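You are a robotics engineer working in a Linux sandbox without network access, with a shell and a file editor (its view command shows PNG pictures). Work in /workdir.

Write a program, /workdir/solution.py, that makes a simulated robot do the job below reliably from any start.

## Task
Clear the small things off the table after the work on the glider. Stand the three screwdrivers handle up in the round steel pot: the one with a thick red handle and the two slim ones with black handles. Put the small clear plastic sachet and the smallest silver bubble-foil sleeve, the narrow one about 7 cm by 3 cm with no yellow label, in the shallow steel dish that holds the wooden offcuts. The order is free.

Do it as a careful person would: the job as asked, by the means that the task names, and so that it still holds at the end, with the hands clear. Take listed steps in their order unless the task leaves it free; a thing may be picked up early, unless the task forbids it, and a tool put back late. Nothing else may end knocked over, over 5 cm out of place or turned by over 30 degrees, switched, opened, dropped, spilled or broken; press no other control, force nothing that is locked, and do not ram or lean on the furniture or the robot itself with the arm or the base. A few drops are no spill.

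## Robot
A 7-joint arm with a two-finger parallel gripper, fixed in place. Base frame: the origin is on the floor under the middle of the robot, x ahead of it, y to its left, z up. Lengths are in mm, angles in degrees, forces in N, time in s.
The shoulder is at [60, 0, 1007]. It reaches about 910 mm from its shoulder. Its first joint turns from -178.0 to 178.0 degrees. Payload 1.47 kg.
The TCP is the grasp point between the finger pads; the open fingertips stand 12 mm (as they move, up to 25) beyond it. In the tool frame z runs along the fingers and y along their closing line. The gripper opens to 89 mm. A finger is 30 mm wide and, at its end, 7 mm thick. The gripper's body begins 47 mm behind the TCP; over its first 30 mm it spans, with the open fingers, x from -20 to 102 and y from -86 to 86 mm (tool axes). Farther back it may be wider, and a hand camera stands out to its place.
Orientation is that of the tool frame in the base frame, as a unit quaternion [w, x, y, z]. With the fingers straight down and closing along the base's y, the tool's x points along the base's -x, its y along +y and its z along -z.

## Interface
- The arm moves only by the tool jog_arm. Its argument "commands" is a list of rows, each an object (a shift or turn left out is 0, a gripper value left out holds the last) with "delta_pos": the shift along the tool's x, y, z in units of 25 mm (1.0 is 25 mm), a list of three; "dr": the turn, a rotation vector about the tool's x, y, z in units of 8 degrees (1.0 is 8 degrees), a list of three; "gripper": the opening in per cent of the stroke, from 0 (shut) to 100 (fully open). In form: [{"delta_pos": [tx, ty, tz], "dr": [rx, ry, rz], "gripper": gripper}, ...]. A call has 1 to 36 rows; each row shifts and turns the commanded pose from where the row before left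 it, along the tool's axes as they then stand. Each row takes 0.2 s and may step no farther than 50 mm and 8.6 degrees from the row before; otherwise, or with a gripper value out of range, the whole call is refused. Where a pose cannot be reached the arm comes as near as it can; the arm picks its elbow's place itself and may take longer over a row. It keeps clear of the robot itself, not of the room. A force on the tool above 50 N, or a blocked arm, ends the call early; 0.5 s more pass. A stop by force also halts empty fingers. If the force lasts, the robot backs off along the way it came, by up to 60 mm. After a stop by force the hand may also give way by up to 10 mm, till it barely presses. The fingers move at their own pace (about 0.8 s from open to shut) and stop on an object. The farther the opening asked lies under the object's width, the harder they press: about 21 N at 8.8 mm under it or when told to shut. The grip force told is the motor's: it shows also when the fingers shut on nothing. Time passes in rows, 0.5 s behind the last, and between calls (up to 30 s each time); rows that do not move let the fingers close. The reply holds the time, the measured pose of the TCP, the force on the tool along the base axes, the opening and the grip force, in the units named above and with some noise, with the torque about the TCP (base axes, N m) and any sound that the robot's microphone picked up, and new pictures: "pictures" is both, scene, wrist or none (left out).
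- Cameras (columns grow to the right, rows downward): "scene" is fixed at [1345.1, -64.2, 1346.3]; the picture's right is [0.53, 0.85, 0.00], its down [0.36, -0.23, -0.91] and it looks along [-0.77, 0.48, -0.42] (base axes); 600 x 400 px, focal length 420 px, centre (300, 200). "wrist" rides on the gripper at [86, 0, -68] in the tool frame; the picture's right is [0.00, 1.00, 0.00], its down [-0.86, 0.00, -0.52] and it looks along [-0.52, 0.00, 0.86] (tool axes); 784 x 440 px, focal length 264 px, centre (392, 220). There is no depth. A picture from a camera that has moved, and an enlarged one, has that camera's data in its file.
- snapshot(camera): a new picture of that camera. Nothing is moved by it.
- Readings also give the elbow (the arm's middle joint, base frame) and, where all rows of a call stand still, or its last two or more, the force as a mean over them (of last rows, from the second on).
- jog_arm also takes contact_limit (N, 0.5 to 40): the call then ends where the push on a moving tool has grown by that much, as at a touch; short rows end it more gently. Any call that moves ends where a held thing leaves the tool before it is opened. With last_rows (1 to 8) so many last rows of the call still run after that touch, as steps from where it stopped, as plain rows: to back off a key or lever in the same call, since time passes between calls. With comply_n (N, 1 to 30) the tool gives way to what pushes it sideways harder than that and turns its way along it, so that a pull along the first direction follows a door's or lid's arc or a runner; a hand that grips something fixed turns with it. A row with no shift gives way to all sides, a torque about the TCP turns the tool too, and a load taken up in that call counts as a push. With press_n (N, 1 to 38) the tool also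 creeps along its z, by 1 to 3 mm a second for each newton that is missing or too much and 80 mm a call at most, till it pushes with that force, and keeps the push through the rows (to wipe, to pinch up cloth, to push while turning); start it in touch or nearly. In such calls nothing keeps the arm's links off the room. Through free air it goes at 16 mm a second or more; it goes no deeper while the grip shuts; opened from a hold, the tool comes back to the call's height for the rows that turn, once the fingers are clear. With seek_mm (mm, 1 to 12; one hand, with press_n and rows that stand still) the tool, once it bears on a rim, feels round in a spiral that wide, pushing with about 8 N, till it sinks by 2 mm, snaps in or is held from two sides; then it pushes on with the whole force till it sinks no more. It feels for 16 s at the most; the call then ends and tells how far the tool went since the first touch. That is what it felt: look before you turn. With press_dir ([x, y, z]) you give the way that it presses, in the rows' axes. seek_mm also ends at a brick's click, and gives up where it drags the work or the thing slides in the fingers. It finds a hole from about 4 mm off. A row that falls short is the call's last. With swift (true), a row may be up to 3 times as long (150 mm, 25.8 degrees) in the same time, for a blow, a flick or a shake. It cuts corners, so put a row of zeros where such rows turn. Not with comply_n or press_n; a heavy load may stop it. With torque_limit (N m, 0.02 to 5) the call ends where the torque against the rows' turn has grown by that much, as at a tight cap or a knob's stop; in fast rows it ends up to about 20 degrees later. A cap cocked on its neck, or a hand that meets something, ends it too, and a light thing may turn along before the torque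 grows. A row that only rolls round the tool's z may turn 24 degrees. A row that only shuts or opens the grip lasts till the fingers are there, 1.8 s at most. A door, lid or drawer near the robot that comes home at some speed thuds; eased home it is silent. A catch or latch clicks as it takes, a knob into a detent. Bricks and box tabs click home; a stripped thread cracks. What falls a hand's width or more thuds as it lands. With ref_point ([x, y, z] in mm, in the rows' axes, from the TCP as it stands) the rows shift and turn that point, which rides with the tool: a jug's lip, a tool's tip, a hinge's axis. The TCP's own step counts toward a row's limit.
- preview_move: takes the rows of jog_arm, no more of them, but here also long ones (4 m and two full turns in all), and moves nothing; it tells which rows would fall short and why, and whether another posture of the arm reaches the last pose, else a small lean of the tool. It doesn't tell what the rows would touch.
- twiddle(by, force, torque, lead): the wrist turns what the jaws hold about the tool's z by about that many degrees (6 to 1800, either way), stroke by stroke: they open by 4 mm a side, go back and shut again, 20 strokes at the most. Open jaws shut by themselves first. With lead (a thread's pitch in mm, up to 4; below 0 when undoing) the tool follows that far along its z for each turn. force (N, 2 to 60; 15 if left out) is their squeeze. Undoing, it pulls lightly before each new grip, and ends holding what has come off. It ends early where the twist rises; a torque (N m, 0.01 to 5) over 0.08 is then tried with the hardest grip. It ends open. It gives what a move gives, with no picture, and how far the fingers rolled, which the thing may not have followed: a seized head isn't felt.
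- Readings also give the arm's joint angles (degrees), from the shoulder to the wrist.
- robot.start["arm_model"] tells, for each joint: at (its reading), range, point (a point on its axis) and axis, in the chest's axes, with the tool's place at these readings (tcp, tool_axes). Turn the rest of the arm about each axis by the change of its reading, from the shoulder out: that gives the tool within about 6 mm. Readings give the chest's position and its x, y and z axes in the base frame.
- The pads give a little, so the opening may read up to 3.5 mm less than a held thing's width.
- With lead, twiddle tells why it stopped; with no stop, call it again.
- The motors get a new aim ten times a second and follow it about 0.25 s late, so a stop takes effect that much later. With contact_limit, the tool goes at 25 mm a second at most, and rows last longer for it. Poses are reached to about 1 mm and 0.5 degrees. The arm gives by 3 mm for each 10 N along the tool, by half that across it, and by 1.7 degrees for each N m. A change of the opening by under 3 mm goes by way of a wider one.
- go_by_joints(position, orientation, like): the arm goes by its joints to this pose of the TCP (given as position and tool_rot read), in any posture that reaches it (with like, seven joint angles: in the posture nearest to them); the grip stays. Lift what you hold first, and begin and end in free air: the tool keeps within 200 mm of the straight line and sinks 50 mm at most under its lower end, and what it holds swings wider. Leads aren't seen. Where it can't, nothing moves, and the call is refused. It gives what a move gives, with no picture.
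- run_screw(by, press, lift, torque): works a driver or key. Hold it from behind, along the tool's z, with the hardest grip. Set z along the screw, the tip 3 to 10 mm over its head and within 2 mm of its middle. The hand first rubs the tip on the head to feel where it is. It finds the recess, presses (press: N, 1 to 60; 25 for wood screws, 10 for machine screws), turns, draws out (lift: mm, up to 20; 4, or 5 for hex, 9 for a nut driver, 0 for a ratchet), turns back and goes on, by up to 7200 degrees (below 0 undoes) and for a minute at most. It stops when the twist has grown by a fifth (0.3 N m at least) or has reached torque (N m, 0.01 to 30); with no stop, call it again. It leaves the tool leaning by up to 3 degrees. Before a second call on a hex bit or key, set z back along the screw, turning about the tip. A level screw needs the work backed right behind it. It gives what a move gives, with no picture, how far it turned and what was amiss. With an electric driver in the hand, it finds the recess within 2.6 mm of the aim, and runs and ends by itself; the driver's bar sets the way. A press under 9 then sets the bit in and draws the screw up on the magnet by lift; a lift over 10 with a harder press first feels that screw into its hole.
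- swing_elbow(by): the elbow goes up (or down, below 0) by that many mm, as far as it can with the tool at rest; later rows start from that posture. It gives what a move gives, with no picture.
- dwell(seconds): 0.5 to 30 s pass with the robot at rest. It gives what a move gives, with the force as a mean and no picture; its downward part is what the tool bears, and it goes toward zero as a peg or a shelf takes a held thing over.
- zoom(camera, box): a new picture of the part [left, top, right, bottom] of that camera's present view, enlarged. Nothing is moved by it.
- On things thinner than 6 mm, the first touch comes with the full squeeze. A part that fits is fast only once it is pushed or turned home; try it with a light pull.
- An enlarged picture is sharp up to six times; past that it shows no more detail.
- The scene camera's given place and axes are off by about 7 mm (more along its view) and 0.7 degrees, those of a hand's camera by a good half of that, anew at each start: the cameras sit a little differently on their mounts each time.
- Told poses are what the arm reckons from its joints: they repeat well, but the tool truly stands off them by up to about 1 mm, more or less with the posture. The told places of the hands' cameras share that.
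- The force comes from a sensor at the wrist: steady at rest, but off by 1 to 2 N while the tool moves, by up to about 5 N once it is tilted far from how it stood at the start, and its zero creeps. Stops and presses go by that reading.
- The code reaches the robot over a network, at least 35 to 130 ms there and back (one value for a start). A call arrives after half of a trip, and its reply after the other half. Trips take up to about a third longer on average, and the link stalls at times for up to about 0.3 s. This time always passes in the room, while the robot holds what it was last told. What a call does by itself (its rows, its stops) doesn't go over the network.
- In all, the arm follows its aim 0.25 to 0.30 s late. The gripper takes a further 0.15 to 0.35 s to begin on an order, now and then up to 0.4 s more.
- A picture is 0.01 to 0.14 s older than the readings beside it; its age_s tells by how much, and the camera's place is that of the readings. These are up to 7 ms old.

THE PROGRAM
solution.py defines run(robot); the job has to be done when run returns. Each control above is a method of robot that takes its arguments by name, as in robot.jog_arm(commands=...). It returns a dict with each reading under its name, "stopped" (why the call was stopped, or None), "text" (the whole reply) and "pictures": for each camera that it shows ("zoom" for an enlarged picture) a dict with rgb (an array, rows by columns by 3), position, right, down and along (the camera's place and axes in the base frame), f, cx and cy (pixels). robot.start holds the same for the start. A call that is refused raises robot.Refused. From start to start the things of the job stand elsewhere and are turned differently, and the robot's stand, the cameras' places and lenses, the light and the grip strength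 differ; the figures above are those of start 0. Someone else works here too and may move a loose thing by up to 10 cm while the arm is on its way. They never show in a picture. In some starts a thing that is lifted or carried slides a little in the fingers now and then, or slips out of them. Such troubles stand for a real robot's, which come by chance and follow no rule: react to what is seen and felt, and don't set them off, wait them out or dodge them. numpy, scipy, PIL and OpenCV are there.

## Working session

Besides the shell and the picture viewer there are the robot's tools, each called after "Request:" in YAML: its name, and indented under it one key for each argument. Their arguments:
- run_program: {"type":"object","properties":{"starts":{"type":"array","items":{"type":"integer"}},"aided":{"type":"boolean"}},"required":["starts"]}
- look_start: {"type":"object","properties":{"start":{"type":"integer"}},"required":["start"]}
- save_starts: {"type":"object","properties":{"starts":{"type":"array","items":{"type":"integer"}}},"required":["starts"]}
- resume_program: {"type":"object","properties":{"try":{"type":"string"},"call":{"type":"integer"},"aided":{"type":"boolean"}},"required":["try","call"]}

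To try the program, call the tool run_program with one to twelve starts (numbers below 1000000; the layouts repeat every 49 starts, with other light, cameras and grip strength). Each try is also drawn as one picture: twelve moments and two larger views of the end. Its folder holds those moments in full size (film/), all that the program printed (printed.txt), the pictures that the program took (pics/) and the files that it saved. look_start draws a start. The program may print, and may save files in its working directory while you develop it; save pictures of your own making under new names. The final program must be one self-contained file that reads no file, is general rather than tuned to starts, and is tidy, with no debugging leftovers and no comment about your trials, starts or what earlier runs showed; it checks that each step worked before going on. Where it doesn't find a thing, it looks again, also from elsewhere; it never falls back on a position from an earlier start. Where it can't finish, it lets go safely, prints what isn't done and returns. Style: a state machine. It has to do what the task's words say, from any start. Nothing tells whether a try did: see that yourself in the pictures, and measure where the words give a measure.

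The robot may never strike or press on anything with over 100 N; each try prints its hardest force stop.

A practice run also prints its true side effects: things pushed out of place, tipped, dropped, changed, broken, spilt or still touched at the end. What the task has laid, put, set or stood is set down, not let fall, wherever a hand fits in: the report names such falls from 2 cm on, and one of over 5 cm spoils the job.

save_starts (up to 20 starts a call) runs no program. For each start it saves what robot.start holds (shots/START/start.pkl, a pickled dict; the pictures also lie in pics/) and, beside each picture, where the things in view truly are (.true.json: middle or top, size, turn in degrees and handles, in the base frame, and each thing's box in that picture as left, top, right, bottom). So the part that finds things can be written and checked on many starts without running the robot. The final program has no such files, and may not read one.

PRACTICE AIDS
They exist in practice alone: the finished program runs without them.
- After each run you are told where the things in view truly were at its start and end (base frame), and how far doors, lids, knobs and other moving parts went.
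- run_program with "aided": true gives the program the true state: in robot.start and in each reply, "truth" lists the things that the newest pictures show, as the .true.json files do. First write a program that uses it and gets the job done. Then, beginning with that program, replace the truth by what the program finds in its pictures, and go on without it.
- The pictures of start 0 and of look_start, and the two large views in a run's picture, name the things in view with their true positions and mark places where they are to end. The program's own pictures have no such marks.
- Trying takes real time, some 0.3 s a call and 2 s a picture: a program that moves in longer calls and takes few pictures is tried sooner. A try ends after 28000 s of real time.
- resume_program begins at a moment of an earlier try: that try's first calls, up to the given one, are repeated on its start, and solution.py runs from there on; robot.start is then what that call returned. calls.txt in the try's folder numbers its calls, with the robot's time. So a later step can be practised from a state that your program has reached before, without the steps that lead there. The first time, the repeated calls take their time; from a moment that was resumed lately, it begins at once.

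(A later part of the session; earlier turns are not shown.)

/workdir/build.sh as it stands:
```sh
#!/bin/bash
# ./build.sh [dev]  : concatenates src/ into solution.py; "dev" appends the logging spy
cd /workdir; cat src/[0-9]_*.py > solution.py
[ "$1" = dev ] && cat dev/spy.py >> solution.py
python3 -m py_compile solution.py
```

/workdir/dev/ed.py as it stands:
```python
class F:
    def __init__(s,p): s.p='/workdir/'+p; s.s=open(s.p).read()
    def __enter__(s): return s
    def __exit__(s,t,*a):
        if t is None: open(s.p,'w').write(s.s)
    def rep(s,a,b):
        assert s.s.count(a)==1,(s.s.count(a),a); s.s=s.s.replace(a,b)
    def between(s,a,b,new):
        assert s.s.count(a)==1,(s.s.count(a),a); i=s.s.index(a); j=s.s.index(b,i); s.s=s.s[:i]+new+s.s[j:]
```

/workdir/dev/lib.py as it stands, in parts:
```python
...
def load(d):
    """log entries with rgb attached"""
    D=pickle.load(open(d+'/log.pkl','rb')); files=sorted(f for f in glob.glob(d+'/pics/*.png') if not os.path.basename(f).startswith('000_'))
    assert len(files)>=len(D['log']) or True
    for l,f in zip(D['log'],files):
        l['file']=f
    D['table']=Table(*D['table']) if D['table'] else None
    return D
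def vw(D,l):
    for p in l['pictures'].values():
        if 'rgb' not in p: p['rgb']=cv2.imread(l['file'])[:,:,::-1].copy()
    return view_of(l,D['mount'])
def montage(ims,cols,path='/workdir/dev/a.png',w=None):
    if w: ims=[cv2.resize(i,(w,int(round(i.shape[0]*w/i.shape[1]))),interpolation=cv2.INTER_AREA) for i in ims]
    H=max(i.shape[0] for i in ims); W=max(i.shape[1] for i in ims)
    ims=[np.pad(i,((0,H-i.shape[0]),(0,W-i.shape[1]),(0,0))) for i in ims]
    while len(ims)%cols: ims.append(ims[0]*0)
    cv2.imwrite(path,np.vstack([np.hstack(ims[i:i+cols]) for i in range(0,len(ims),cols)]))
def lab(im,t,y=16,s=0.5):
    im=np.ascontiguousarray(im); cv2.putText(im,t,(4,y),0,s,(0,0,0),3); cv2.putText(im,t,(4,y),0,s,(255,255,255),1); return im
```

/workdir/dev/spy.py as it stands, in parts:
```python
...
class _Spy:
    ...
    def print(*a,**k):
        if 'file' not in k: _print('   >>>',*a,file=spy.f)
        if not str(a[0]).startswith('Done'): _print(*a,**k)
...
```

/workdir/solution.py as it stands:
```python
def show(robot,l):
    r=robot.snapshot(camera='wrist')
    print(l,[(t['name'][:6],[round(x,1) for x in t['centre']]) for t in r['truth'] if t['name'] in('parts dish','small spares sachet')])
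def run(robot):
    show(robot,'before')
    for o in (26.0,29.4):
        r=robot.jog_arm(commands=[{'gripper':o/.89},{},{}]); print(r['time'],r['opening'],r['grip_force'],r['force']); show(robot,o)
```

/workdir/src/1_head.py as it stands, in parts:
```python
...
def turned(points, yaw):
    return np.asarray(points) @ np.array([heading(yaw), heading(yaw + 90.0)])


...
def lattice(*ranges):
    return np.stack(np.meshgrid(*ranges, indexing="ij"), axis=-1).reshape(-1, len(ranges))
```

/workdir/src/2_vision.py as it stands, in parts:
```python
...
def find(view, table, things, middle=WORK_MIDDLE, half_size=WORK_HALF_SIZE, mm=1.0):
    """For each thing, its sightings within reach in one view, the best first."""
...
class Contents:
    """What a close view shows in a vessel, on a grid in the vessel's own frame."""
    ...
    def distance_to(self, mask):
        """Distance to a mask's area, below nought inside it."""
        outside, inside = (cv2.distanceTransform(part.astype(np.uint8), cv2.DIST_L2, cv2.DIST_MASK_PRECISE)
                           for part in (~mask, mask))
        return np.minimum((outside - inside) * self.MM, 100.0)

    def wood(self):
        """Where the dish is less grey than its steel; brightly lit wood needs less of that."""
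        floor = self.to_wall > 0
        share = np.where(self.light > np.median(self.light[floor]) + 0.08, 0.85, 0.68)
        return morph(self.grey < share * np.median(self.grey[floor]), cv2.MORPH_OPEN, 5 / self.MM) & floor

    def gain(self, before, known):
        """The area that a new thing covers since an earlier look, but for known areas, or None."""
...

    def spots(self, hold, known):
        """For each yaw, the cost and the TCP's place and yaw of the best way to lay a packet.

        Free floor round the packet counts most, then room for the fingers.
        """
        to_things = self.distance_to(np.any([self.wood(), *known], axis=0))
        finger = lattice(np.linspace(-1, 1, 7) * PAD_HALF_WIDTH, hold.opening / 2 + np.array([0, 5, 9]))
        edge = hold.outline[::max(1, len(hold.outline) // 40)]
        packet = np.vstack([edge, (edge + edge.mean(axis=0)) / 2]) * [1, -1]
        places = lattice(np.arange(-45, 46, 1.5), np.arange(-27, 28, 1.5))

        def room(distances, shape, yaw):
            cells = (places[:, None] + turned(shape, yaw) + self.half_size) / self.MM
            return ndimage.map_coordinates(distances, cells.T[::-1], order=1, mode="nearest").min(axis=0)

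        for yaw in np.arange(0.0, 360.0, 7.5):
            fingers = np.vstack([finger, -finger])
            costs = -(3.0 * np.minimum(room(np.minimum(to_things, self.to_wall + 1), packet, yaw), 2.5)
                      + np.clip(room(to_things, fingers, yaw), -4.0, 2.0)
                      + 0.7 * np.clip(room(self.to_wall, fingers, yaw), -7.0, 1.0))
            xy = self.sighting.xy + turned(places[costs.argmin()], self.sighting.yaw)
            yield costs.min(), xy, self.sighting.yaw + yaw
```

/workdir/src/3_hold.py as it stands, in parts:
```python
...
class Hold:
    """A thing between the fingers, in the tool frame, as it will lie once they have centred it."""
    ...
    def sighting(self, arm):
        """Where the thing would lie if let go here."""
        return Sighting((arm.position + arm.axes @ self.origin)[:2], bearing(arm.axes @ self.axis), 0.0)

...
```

Request:
resume_program:
  try: "011_start13"
  call: 218
  aided: true

```text
start 13: the program ran to its end; ended at 336 s after 5 calls; force stops 0; side effects: none; picture: runs/012_start13/film.png
truly, at the start (base frame, mm): hex driver middle [654.0, -80.0, 804.0], turned 164.0 degrees; brush pot middle [563.0, -287.0, 840.0], turned -165.0 degrees; foam model stand middle [915.0, -62.0, 943.0], turned -90.0 degrees; precision screwdriver middle [293.0, -286.0, 804.0], turned -113.0 degrees; flat screwdriver middle [285.0, -418.0, 809.0], turned -10.0 degrees; padded propeller sleeve middle [536.0, 188.0, 804.0], turned 74.0 degrees; parts dish middle [450.0, -10.0, 809.0], turned -90.0 degrees; small spares sachet middle [373.0, 218.0, 802.0], turned 88.0 degrees; balsa offcut middle [436.0, -41.0, 810.0], turned -110.0 degrees; balsa offcut middle [448.0, -8.0, 810.0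], turned -140.0 degrees; balsa offcut middle [460.0, 25.0, 810.0], turned -170.0 degrees
truly, at the end (base frame, mm): hex driver middle [555.0, -292.0, 854.0], turned -93.0 degrees; brush pot middle [563.0, -287.0, 840.0], turned -165.0 degrees; foam model stand middle [915.0, -62.0, 943.0], turned -90.0 degrees; precision screwdriver middle [566.0, -295.0, 858.0], turned -97.0 degrees; flat screwdriver middle [563.0, -293.0, 876.0], turned -98.0 degrees; padded propeller sleeve middle [472.0, -27.0, 808.0], turned 68.0 degrees; parts dish middle [453.0, -4.0, 809.0], turned -90.0 degrees; small spares sachet middle [429.0, 24.0, 806.0], turned 39.0 degrees; balsa offcut middle [463.0, 31.0, 810.0], turned -170.0 degrees; balsa offcut middle [454.0, -8.0, 810.0], turned -119.0 degrees; balsa offcut middle [432.0, -34.0, 810.0], turned -98.0 degrees; padded wing sleeve middle [716.0, -24.0, 806.0], turned -90.0 degrees; padded tail sleeve middle [735.0, 112.0, 805.0], turned -90.0 degrees; padded nose sleeve middle [771.0, 5.0, 805.0], turned -90.0 degrees; hex key holder middle [671.0, -304.0, 810.0], turned 102.0 degrees; largest hex key middle [685.0, -296.0, 808.0], turned 102.0 degrees
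truly, parts that move: starboard aileron turns from -18 (shut) to 18 (open) degrees: 5.5 at the start, 5.5 to 5.5 on the way, 5.5 at the end; port aileron turns from -18 (shut) to 18 (open) degrees: 0 at the start, 0 to 0 on the way, 0 at the end; servo tester knob turns from -70 (shut) to 70 (open) degrees: 0 at the start, 0 to 0 on the way, 0 at the end; checker test button slides from 0 (shut) to 2 (open) mm: -0 at the start, -0 to -0 on the way, -0 at the end
before [('parts ', [454.0, -11.0, 809.0]), ('small ', [429.0, 24.0, 806.0])]
334.6 28.9 9.1 [0.2, -0.5, 0.2]
26.0 [('parts ', [454.0, -11.0, 809.0]), ('small ', [429.0, 24.0, 806.0])]
336.4 28.9 0.1 [0.0, -0.3, 0.1]
29.4 [('parts ', [453.0, -4.0, 809.0]), ('small ', [429.0, 24.0, 806.0])]
```

```bash
cd /workdir; sed -i 's/for o in (26.0,29.4)/for o in (34.5,)/' solution.py
```

```text
(no output)
```

Request:
resume_program:
  try: "011_start13"
  call: 218
  aided: true

```text
start 13: the program ran to its end; ended at 335 s after 3 calls; force stops 0; side effects: none; picture: runs/013_start13/film.png
truly, at the start (base frame, mm): hex driver middle [654.0, -80.0, 804.0], turned 164.0 degrees; brush pot middle [563.0, -287.0, 840.0], turned -165.0 degrees; foam model stand middle [915.0, -62.0, 943.0], turned -90.0 degrees; precision screwdriver middle [293.0, -286.0, 804.0], turned -113.0 degrees; flat screwdriver middle [285.0, -418.0, 809.0], turned -10.0 degrees; padded propeller sleeve middle [536.0, 188.0, 804.0], turned 74.0 degrees; parts dish middle [450.0, -10.0, 809.0], turned -90.0 degrees; small spares sachet middle [373.0, 218.0, 802.0], turned 88.0 degrees; balsa offcut middle [436.0, -41.0, 810.0], turned -110.0 degrees; balsa offcut middle [448.0, -8.0, 810.0], turned -140.0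 degrees; balsa offcut middle [460.0, 25.0, 810.0], turned -170.0 degrees
truly, at the end (base frame, mm): hex driver middle [555.0, -292.0, 854.0], turned -93.0 degrees; brush pot middle [563.0, -287.0, 840.0], turned -165.0 degrees; foam model stand middle [915.0, -62.0, 943.0], turned -90.0 degrees; precision screwdriver middle [566.0, -295.0, 858.0], turned -97.0 degrees; flat screwdriver middle [563.0, -293.0, 876.0], turned -98.0 degrees; padded propeller sleeve middle [472.0, -27.0, 808.0], turned 68.0 degrees; parts dish middle [453.0, -4.0, 809.0], turned -90.0 degrees; small spares sachet middle [429.0, 27.0, 806.0], turned 39.0 degrees; balsa offcut middle [463.0, 30.0, 810.0], turned -170.0 degrees; balsa offcut middle [453.0, -8.0, 810.0], turned -122.0 degrees; balsa offcut middle [432.0, -35.0, 810.0], turned -98.0 degrees; padded wing sleeve middle [716.0, -24.0, 806.0], turned -90.0 degrees; padded tail sleeve middle [735.0, 112.0, 805.0], turned -90.0 degrees; padded nose sleeve middle [771.0, 5.0, 805.0], turned -90.0 degrees; hex key holder middle [671.0, -304.0, 810.0], turned 102.0 degrees; largest hex key middle [685.0, -296.0, 808.0], turned 102.0 degrees
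before [('parts ', [454.0, -11.0, 809.0]), ('small ', [429.0, 24.0, 806.0])]
334.8 34.8 0.1 [0.2, -0.4, 0.2]
34.5 [('parts ', [453.0, -4.0, 809.0]), ('small ', [429.0, 27.0, 806.0])]
```

```bash
cd /workdir; cat > solution.py <<'EOF'
def show(robot,l):
    r=robot.snapshot(camera='wrist')
    print(l,[(t['name'][:6],[round(x,1) for x in t['centre']]) for t in r['truth'] if t['name'] in('parts dish','small spares sachet')])
def run(robot):
    show(robot,'before')
    for o in (38.0,46.0,54.0):
        r=robot.jog_arm(commands=[{'gripper':o/.89}]); print(r['time'],r['opening'],r['grip_force'],r['force'],r['text'][:150]); show(robot,o)
EOF
```

```text
(no output)
```

Request:
resume_program:
  try: "011_start13"
  call: 218
  aided: true

```text
start 13: the program ran to its end; ended at 338 s after 7 calls; force stops 0; side effects: parts dish is still touched; picture: runs/014_start13/film.png
truly, at the start (base frame, mm): hex driver middle [654.0, -80.0, 804.0], turned 164.0 degrees; brush pot middle [563.0, -287.0, 840.0], turned -165.0 degrees; foam model stand middle [915.0, -62.0, 943.0], turned -90.0 degrees; precision screwdriver middle [293.0, -286.0, 804.0], turned -113.0 degrees; flat screwdriver middle [285.0, -418.0, 809.0], turned -10.0 degrees; padded propeller sleeve middle [536.0, 188.0, 804.0], turned 74.0 degrees; parts dish middle [450.0, -10.0, 809.0], turned -90.0 degrees; small spares sachet middle [373.0, 218.0, 802.0], turned 88.0 degrees; balsa offcut middle [436.0, -41.0, 810.0], turned -110.0 degrees; balsa offcut middle [448.0, -8.0, 810.0], turned -140.0 degrees; balsa offcut middle [460.0, 25.0, 810.0], turned -170.0 degrees
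truly, at the end (base frame, mm): hex driver middle [555.0, -292.0, 854.0], turned -93.0 degrees; brush pot middle [563.0, -287.0, 840.0], turned -165.0 degrees; foam model stand middle [915.0, -62.0, 943.0], turned -90.0 degrees; precision screwdriver middle [566.0, -295.0, 858.0], turned -97.0 degrees; flat screwdriver middle [563.0, -293.0, 876.0], turned -98.0 degrees; padded propeller sleeve middle [473.0, -23.0, 808.0], turned 67.0 degrees; parts dish middle [452.0, 1.0, 809.0], turned -90.0 degrees; small spares sachet middle [428.0, 33.0, 806.0], turned 39.0 degrees; balsa offcut middle [463.0, 36.0, 810.0], turned -170.0 degrees; balsa offcut middle [455.0, -6.0, 810.0], turned -105.0 degrees; balsa offcut middle [432.0, -31.0, 810.0], turned -99.0 degrees; padded wing sleeve middle [716.0, -24.0, 806.0], turned -90.0 degrees; padded tail sleeve middle [735.0, 112.0, 805.0], turned -90.0 degrees; padded nose sleeve middle [771.0, 5.0, 805.0], turned -90.0 degrees; hex key holder middle [671.0, -304.0, 810.0], turned 102.0 degrees; largest hex key middle [685.0, -296.0, 808.0], turned 102.0 degrees
before [('parts ', [454.0, -11.0, 809.0]), ('small ', [429.0, 24.0, 806.0])]
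334.9 37.6 0.1 [0.3, -0.3, 0.2] time: 334.9
position: [430.8, 22.8, 830.1]
tool_rot: [-0.002, 1.0, 0.01, 0.003]
force: [0.3, -0.3, 0.2]
mean force: [0.24, -0.36, 0.23]
moment: [0.04,
38.0 [('parts ', [453.0, -4.0, 809.0]), ('small ', [428.0, 28.0, 806.0])]
336.2 45.6 0.1 [0.2, -0.5, 0.2] time: 336.2
position: [430.8, 22.7, 830.1]
tool_rot: [-0.002, 1.0, 0.01, 0.003]
force: [0.2, -0.5, 0.2]
mean force: [0.23, -0.44, 0.25]
moment: [0.03,
46.0 [('parts ', [453.0, -2.0, 809.0]), ('small ', [428.0, 29.0, 806.0])]
337.6 53.6 0.0 [0.3, -0.7, 0.2] time: 337.6
position: [430.8, 22.7, 830.1]
tool_rot: [-0.001, 1.0, 0.01, 0.003]
force: [0.3, -0.7, 0.2]
mean force: [0.18, -0.56, 0.25]
moment: [0.05,
54.0 [('parts ', [452.0, 1.0, 809.0]), ('small ', [428.0, 33.0, 806.0])]
```

```bash
cd /workdir; cat > /tmp/e.py <<'EOF'
import sys; sys.path.insert(0,'dev')
from ed import F
s=open('src/2_vision.py').read()
i=s.index('    def spots(self')
s=s[:i]+'''    def spots(self, hold, known):
        """For each yaw, the cost and the TCP's place and yaw of the best way to lay a packet.

        Free floor round the packet counts most, then room for the fingers, then slack for
        a packet that has slid along the pads and for the fingers' spread as they let go.
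        """
        to_things = self.distance_to(np.any([self.wood(), *known], axis=0))
        edge = hold.outline[::max(1, len(hold.outline) // 40)] * [1, -1]
        packet = np.vstack([edge, (edge + edge.mean(axis=0)) / 2])
        slid = np.vstack([edge + [6.0, 0.0], edge - [6.0, 0.0]])
        fingers, spread = (
            lattice(np.linspace(-1, 1, 7) * PAD_HALF_WIDTH, np.r_[sides, -sides])
            for sides in hold.opening / 2 + np.array([[0.0, 5.0, 9.0], [9.0, 12.0, 15.0]]))
        places = lattice(np.arange(-45, 46, 1.5), np.arange(-27, 28, 1.5))

        def room(distances, shape, yaw):
            cells = (places[:, None] + turned(shape, yaw) + self.half_size) / self.MM
            return ndimage.map_coordinates(distances, cells.T[::-1], order=1, mode="nearest").min(0)

        for yaw in np.arange(0.0, 360.0, 7.5):
            costs = -(3.0 * np.minimum(room(np.minimum(to_things, self.to_wall + 1), packet, yaw), 2.5)
                      + np.clip(room(to_things, fingers, yaw), -4.0, 2.0)
                      + 0.7 * np.clip(room(self.to_wall, fingers, yaw), -7.0, 1.0)
                      + 0.5 * np.minimum(room(self.to_wall, slid, yaw), 1.0)
                      + 0.4 * np.clip(room(to_things, spread, yaw), -6.0, 1.0)
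                      + 0.1 * np.clip(room(self.to_wall, spread, yaw), -7.0, 0.0))
            xy = self.sighting.xy + turned(places[costs.argmin()], self.sighting.yaw)
            yield costs.min(), xy, self.sighting.yaw + yaw


'''
open('src/2_vision.py','w').write(s)
EOF
python3 /tmp/e.py; cd dev; cat > dp.py <<'EOF'
from lib import *
ims=[]
for st in (13,26,15,20,23,28):
    D=load(f'../runs/011_start{st}'); L=D['log']; known=[]; prev=None
    cs=[l for l in L if l['thing']==SLEEVE.name and 'close' in l['where']]
    for th,c in ((SLEEVE,cs[0]),(SACHET,cs[-1])):
        v=vw(D,c); s=find(v,D['table'],[DISH],c['places'][DISH.name][0],109,0.5)[DISH][0]
        P=Contents(v,D['table'],DISH,s)
        if prev: known=[P.gain(prev,[])]
        prev=P
        l=[l for l in L if l['thing']==th.name and l['where']=='lay>view'][0]; h=l['hold']
        H=Hold.__new__(Hold); vars(H).update(h,thing=th)
        r,xy,yaw=min(P.spots(H,known),key=lambda r:r[0])
        im=cv2.cvtColor(np.clip(128+P.light*150,0,255).astype('u1'),8); im=cv2.resize(im,None,fx=1.5,fy=1.5)
        px=lambda p:(((turned(p-s.xy,-s.yaw)+P.half_size)/P.MM)*1.5).astype('i4')
        for m in [P.wood(),P.to_wall>0]+known:
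            cs_,_=cv2.findContours(m.astype('u1'),0,1); cv2.polylines(im,[(c_*1.5).astype('i4') for c_ in cs_],True,(0,0,255))
        cv2.polylines(im,[px(xy+turned(h['outline']*[1,-1],yaw))],True,(255,0,0))
        o=h['opening']/2
        for sg in(1,-1):
            for w in(7,14): cv2.polylines(im,[px(xy+turned(sg*np.array([(-15,o),(15,o),(15,o+w),(-15,o+w)]),yaw))],True,(0,255,0))
        ims.append(lab(im,f'{st} {r:.1f}'))
montage(ims,4)
EOF
python3 dp.py
```

```text
(no output)
```

View /workdir/dev/a.png

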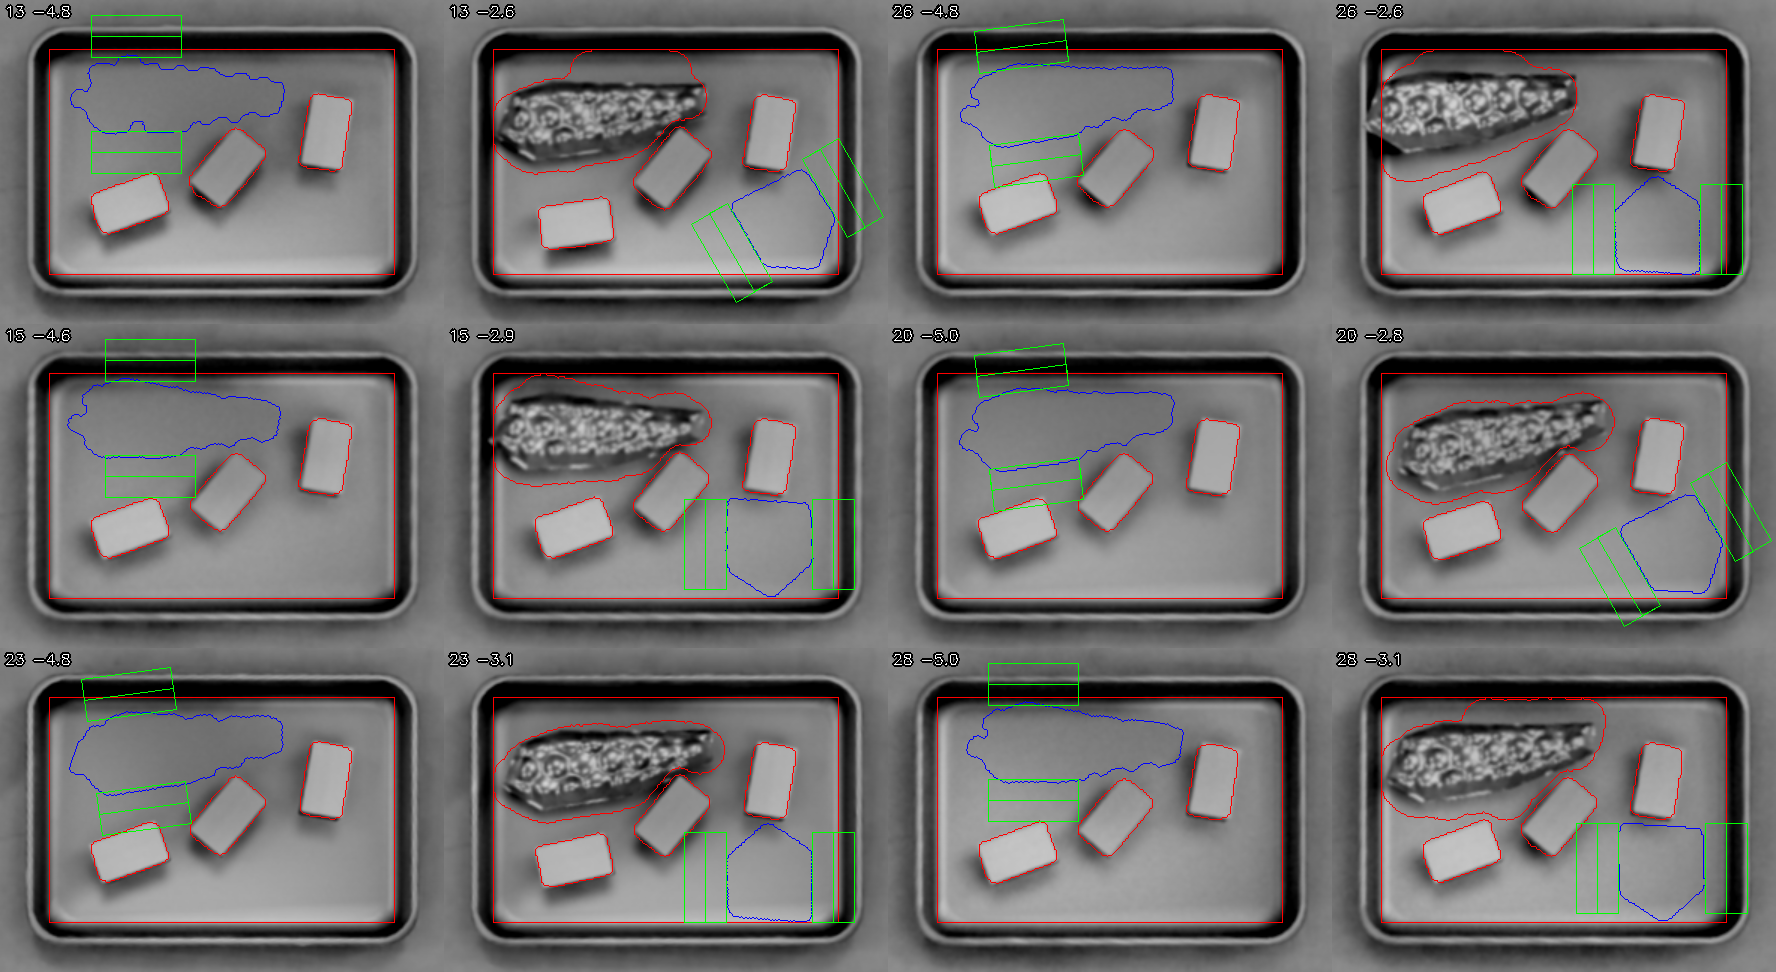

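```bash
cd /workdir; sed -i 's/+ 0.7 \* np.clip(room(self.to_wall, fingers/+ 0.9 * np.clip(room(self.to_wall, fingers/; s/+ 0.4 \* np.clip(room(to_things, spread/+ 0.3 * np.clip(room(to_things, spread/' src/2_vision.py; cd dev; python3 dp.py
```

```text
(no output)
```

View /workdir/dev/a.png

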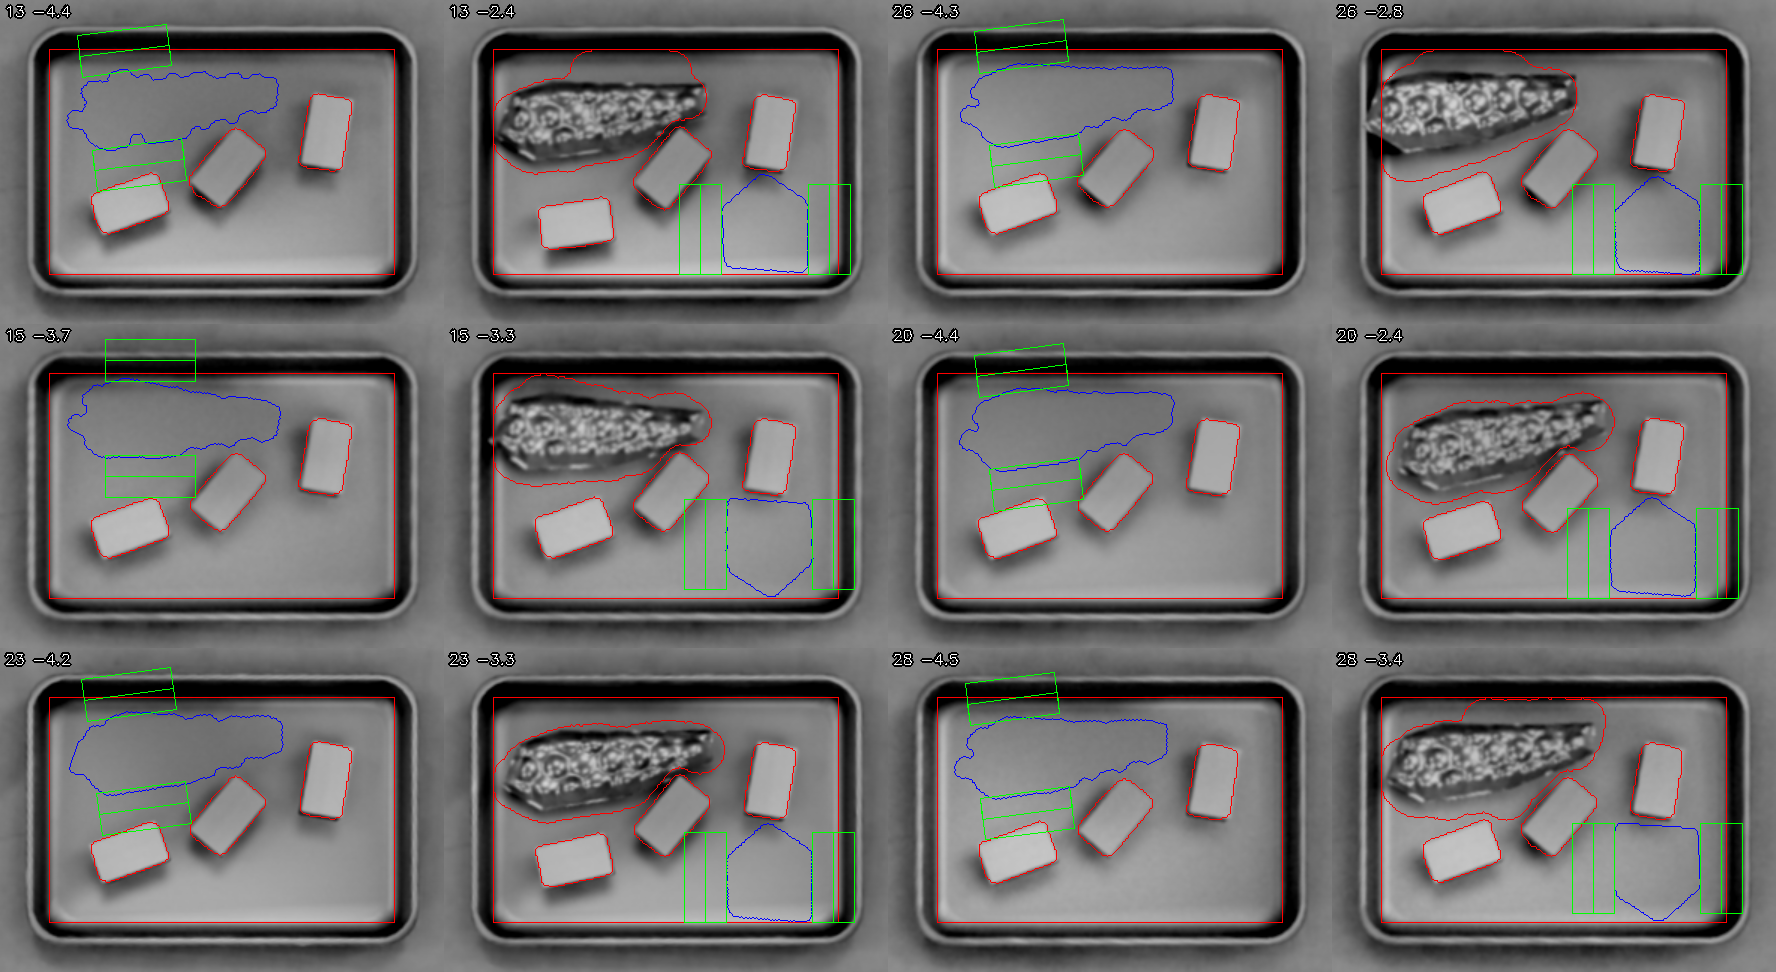

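```bash
cd /workdir; ./build.sh dev
```

```text
(no output)
```

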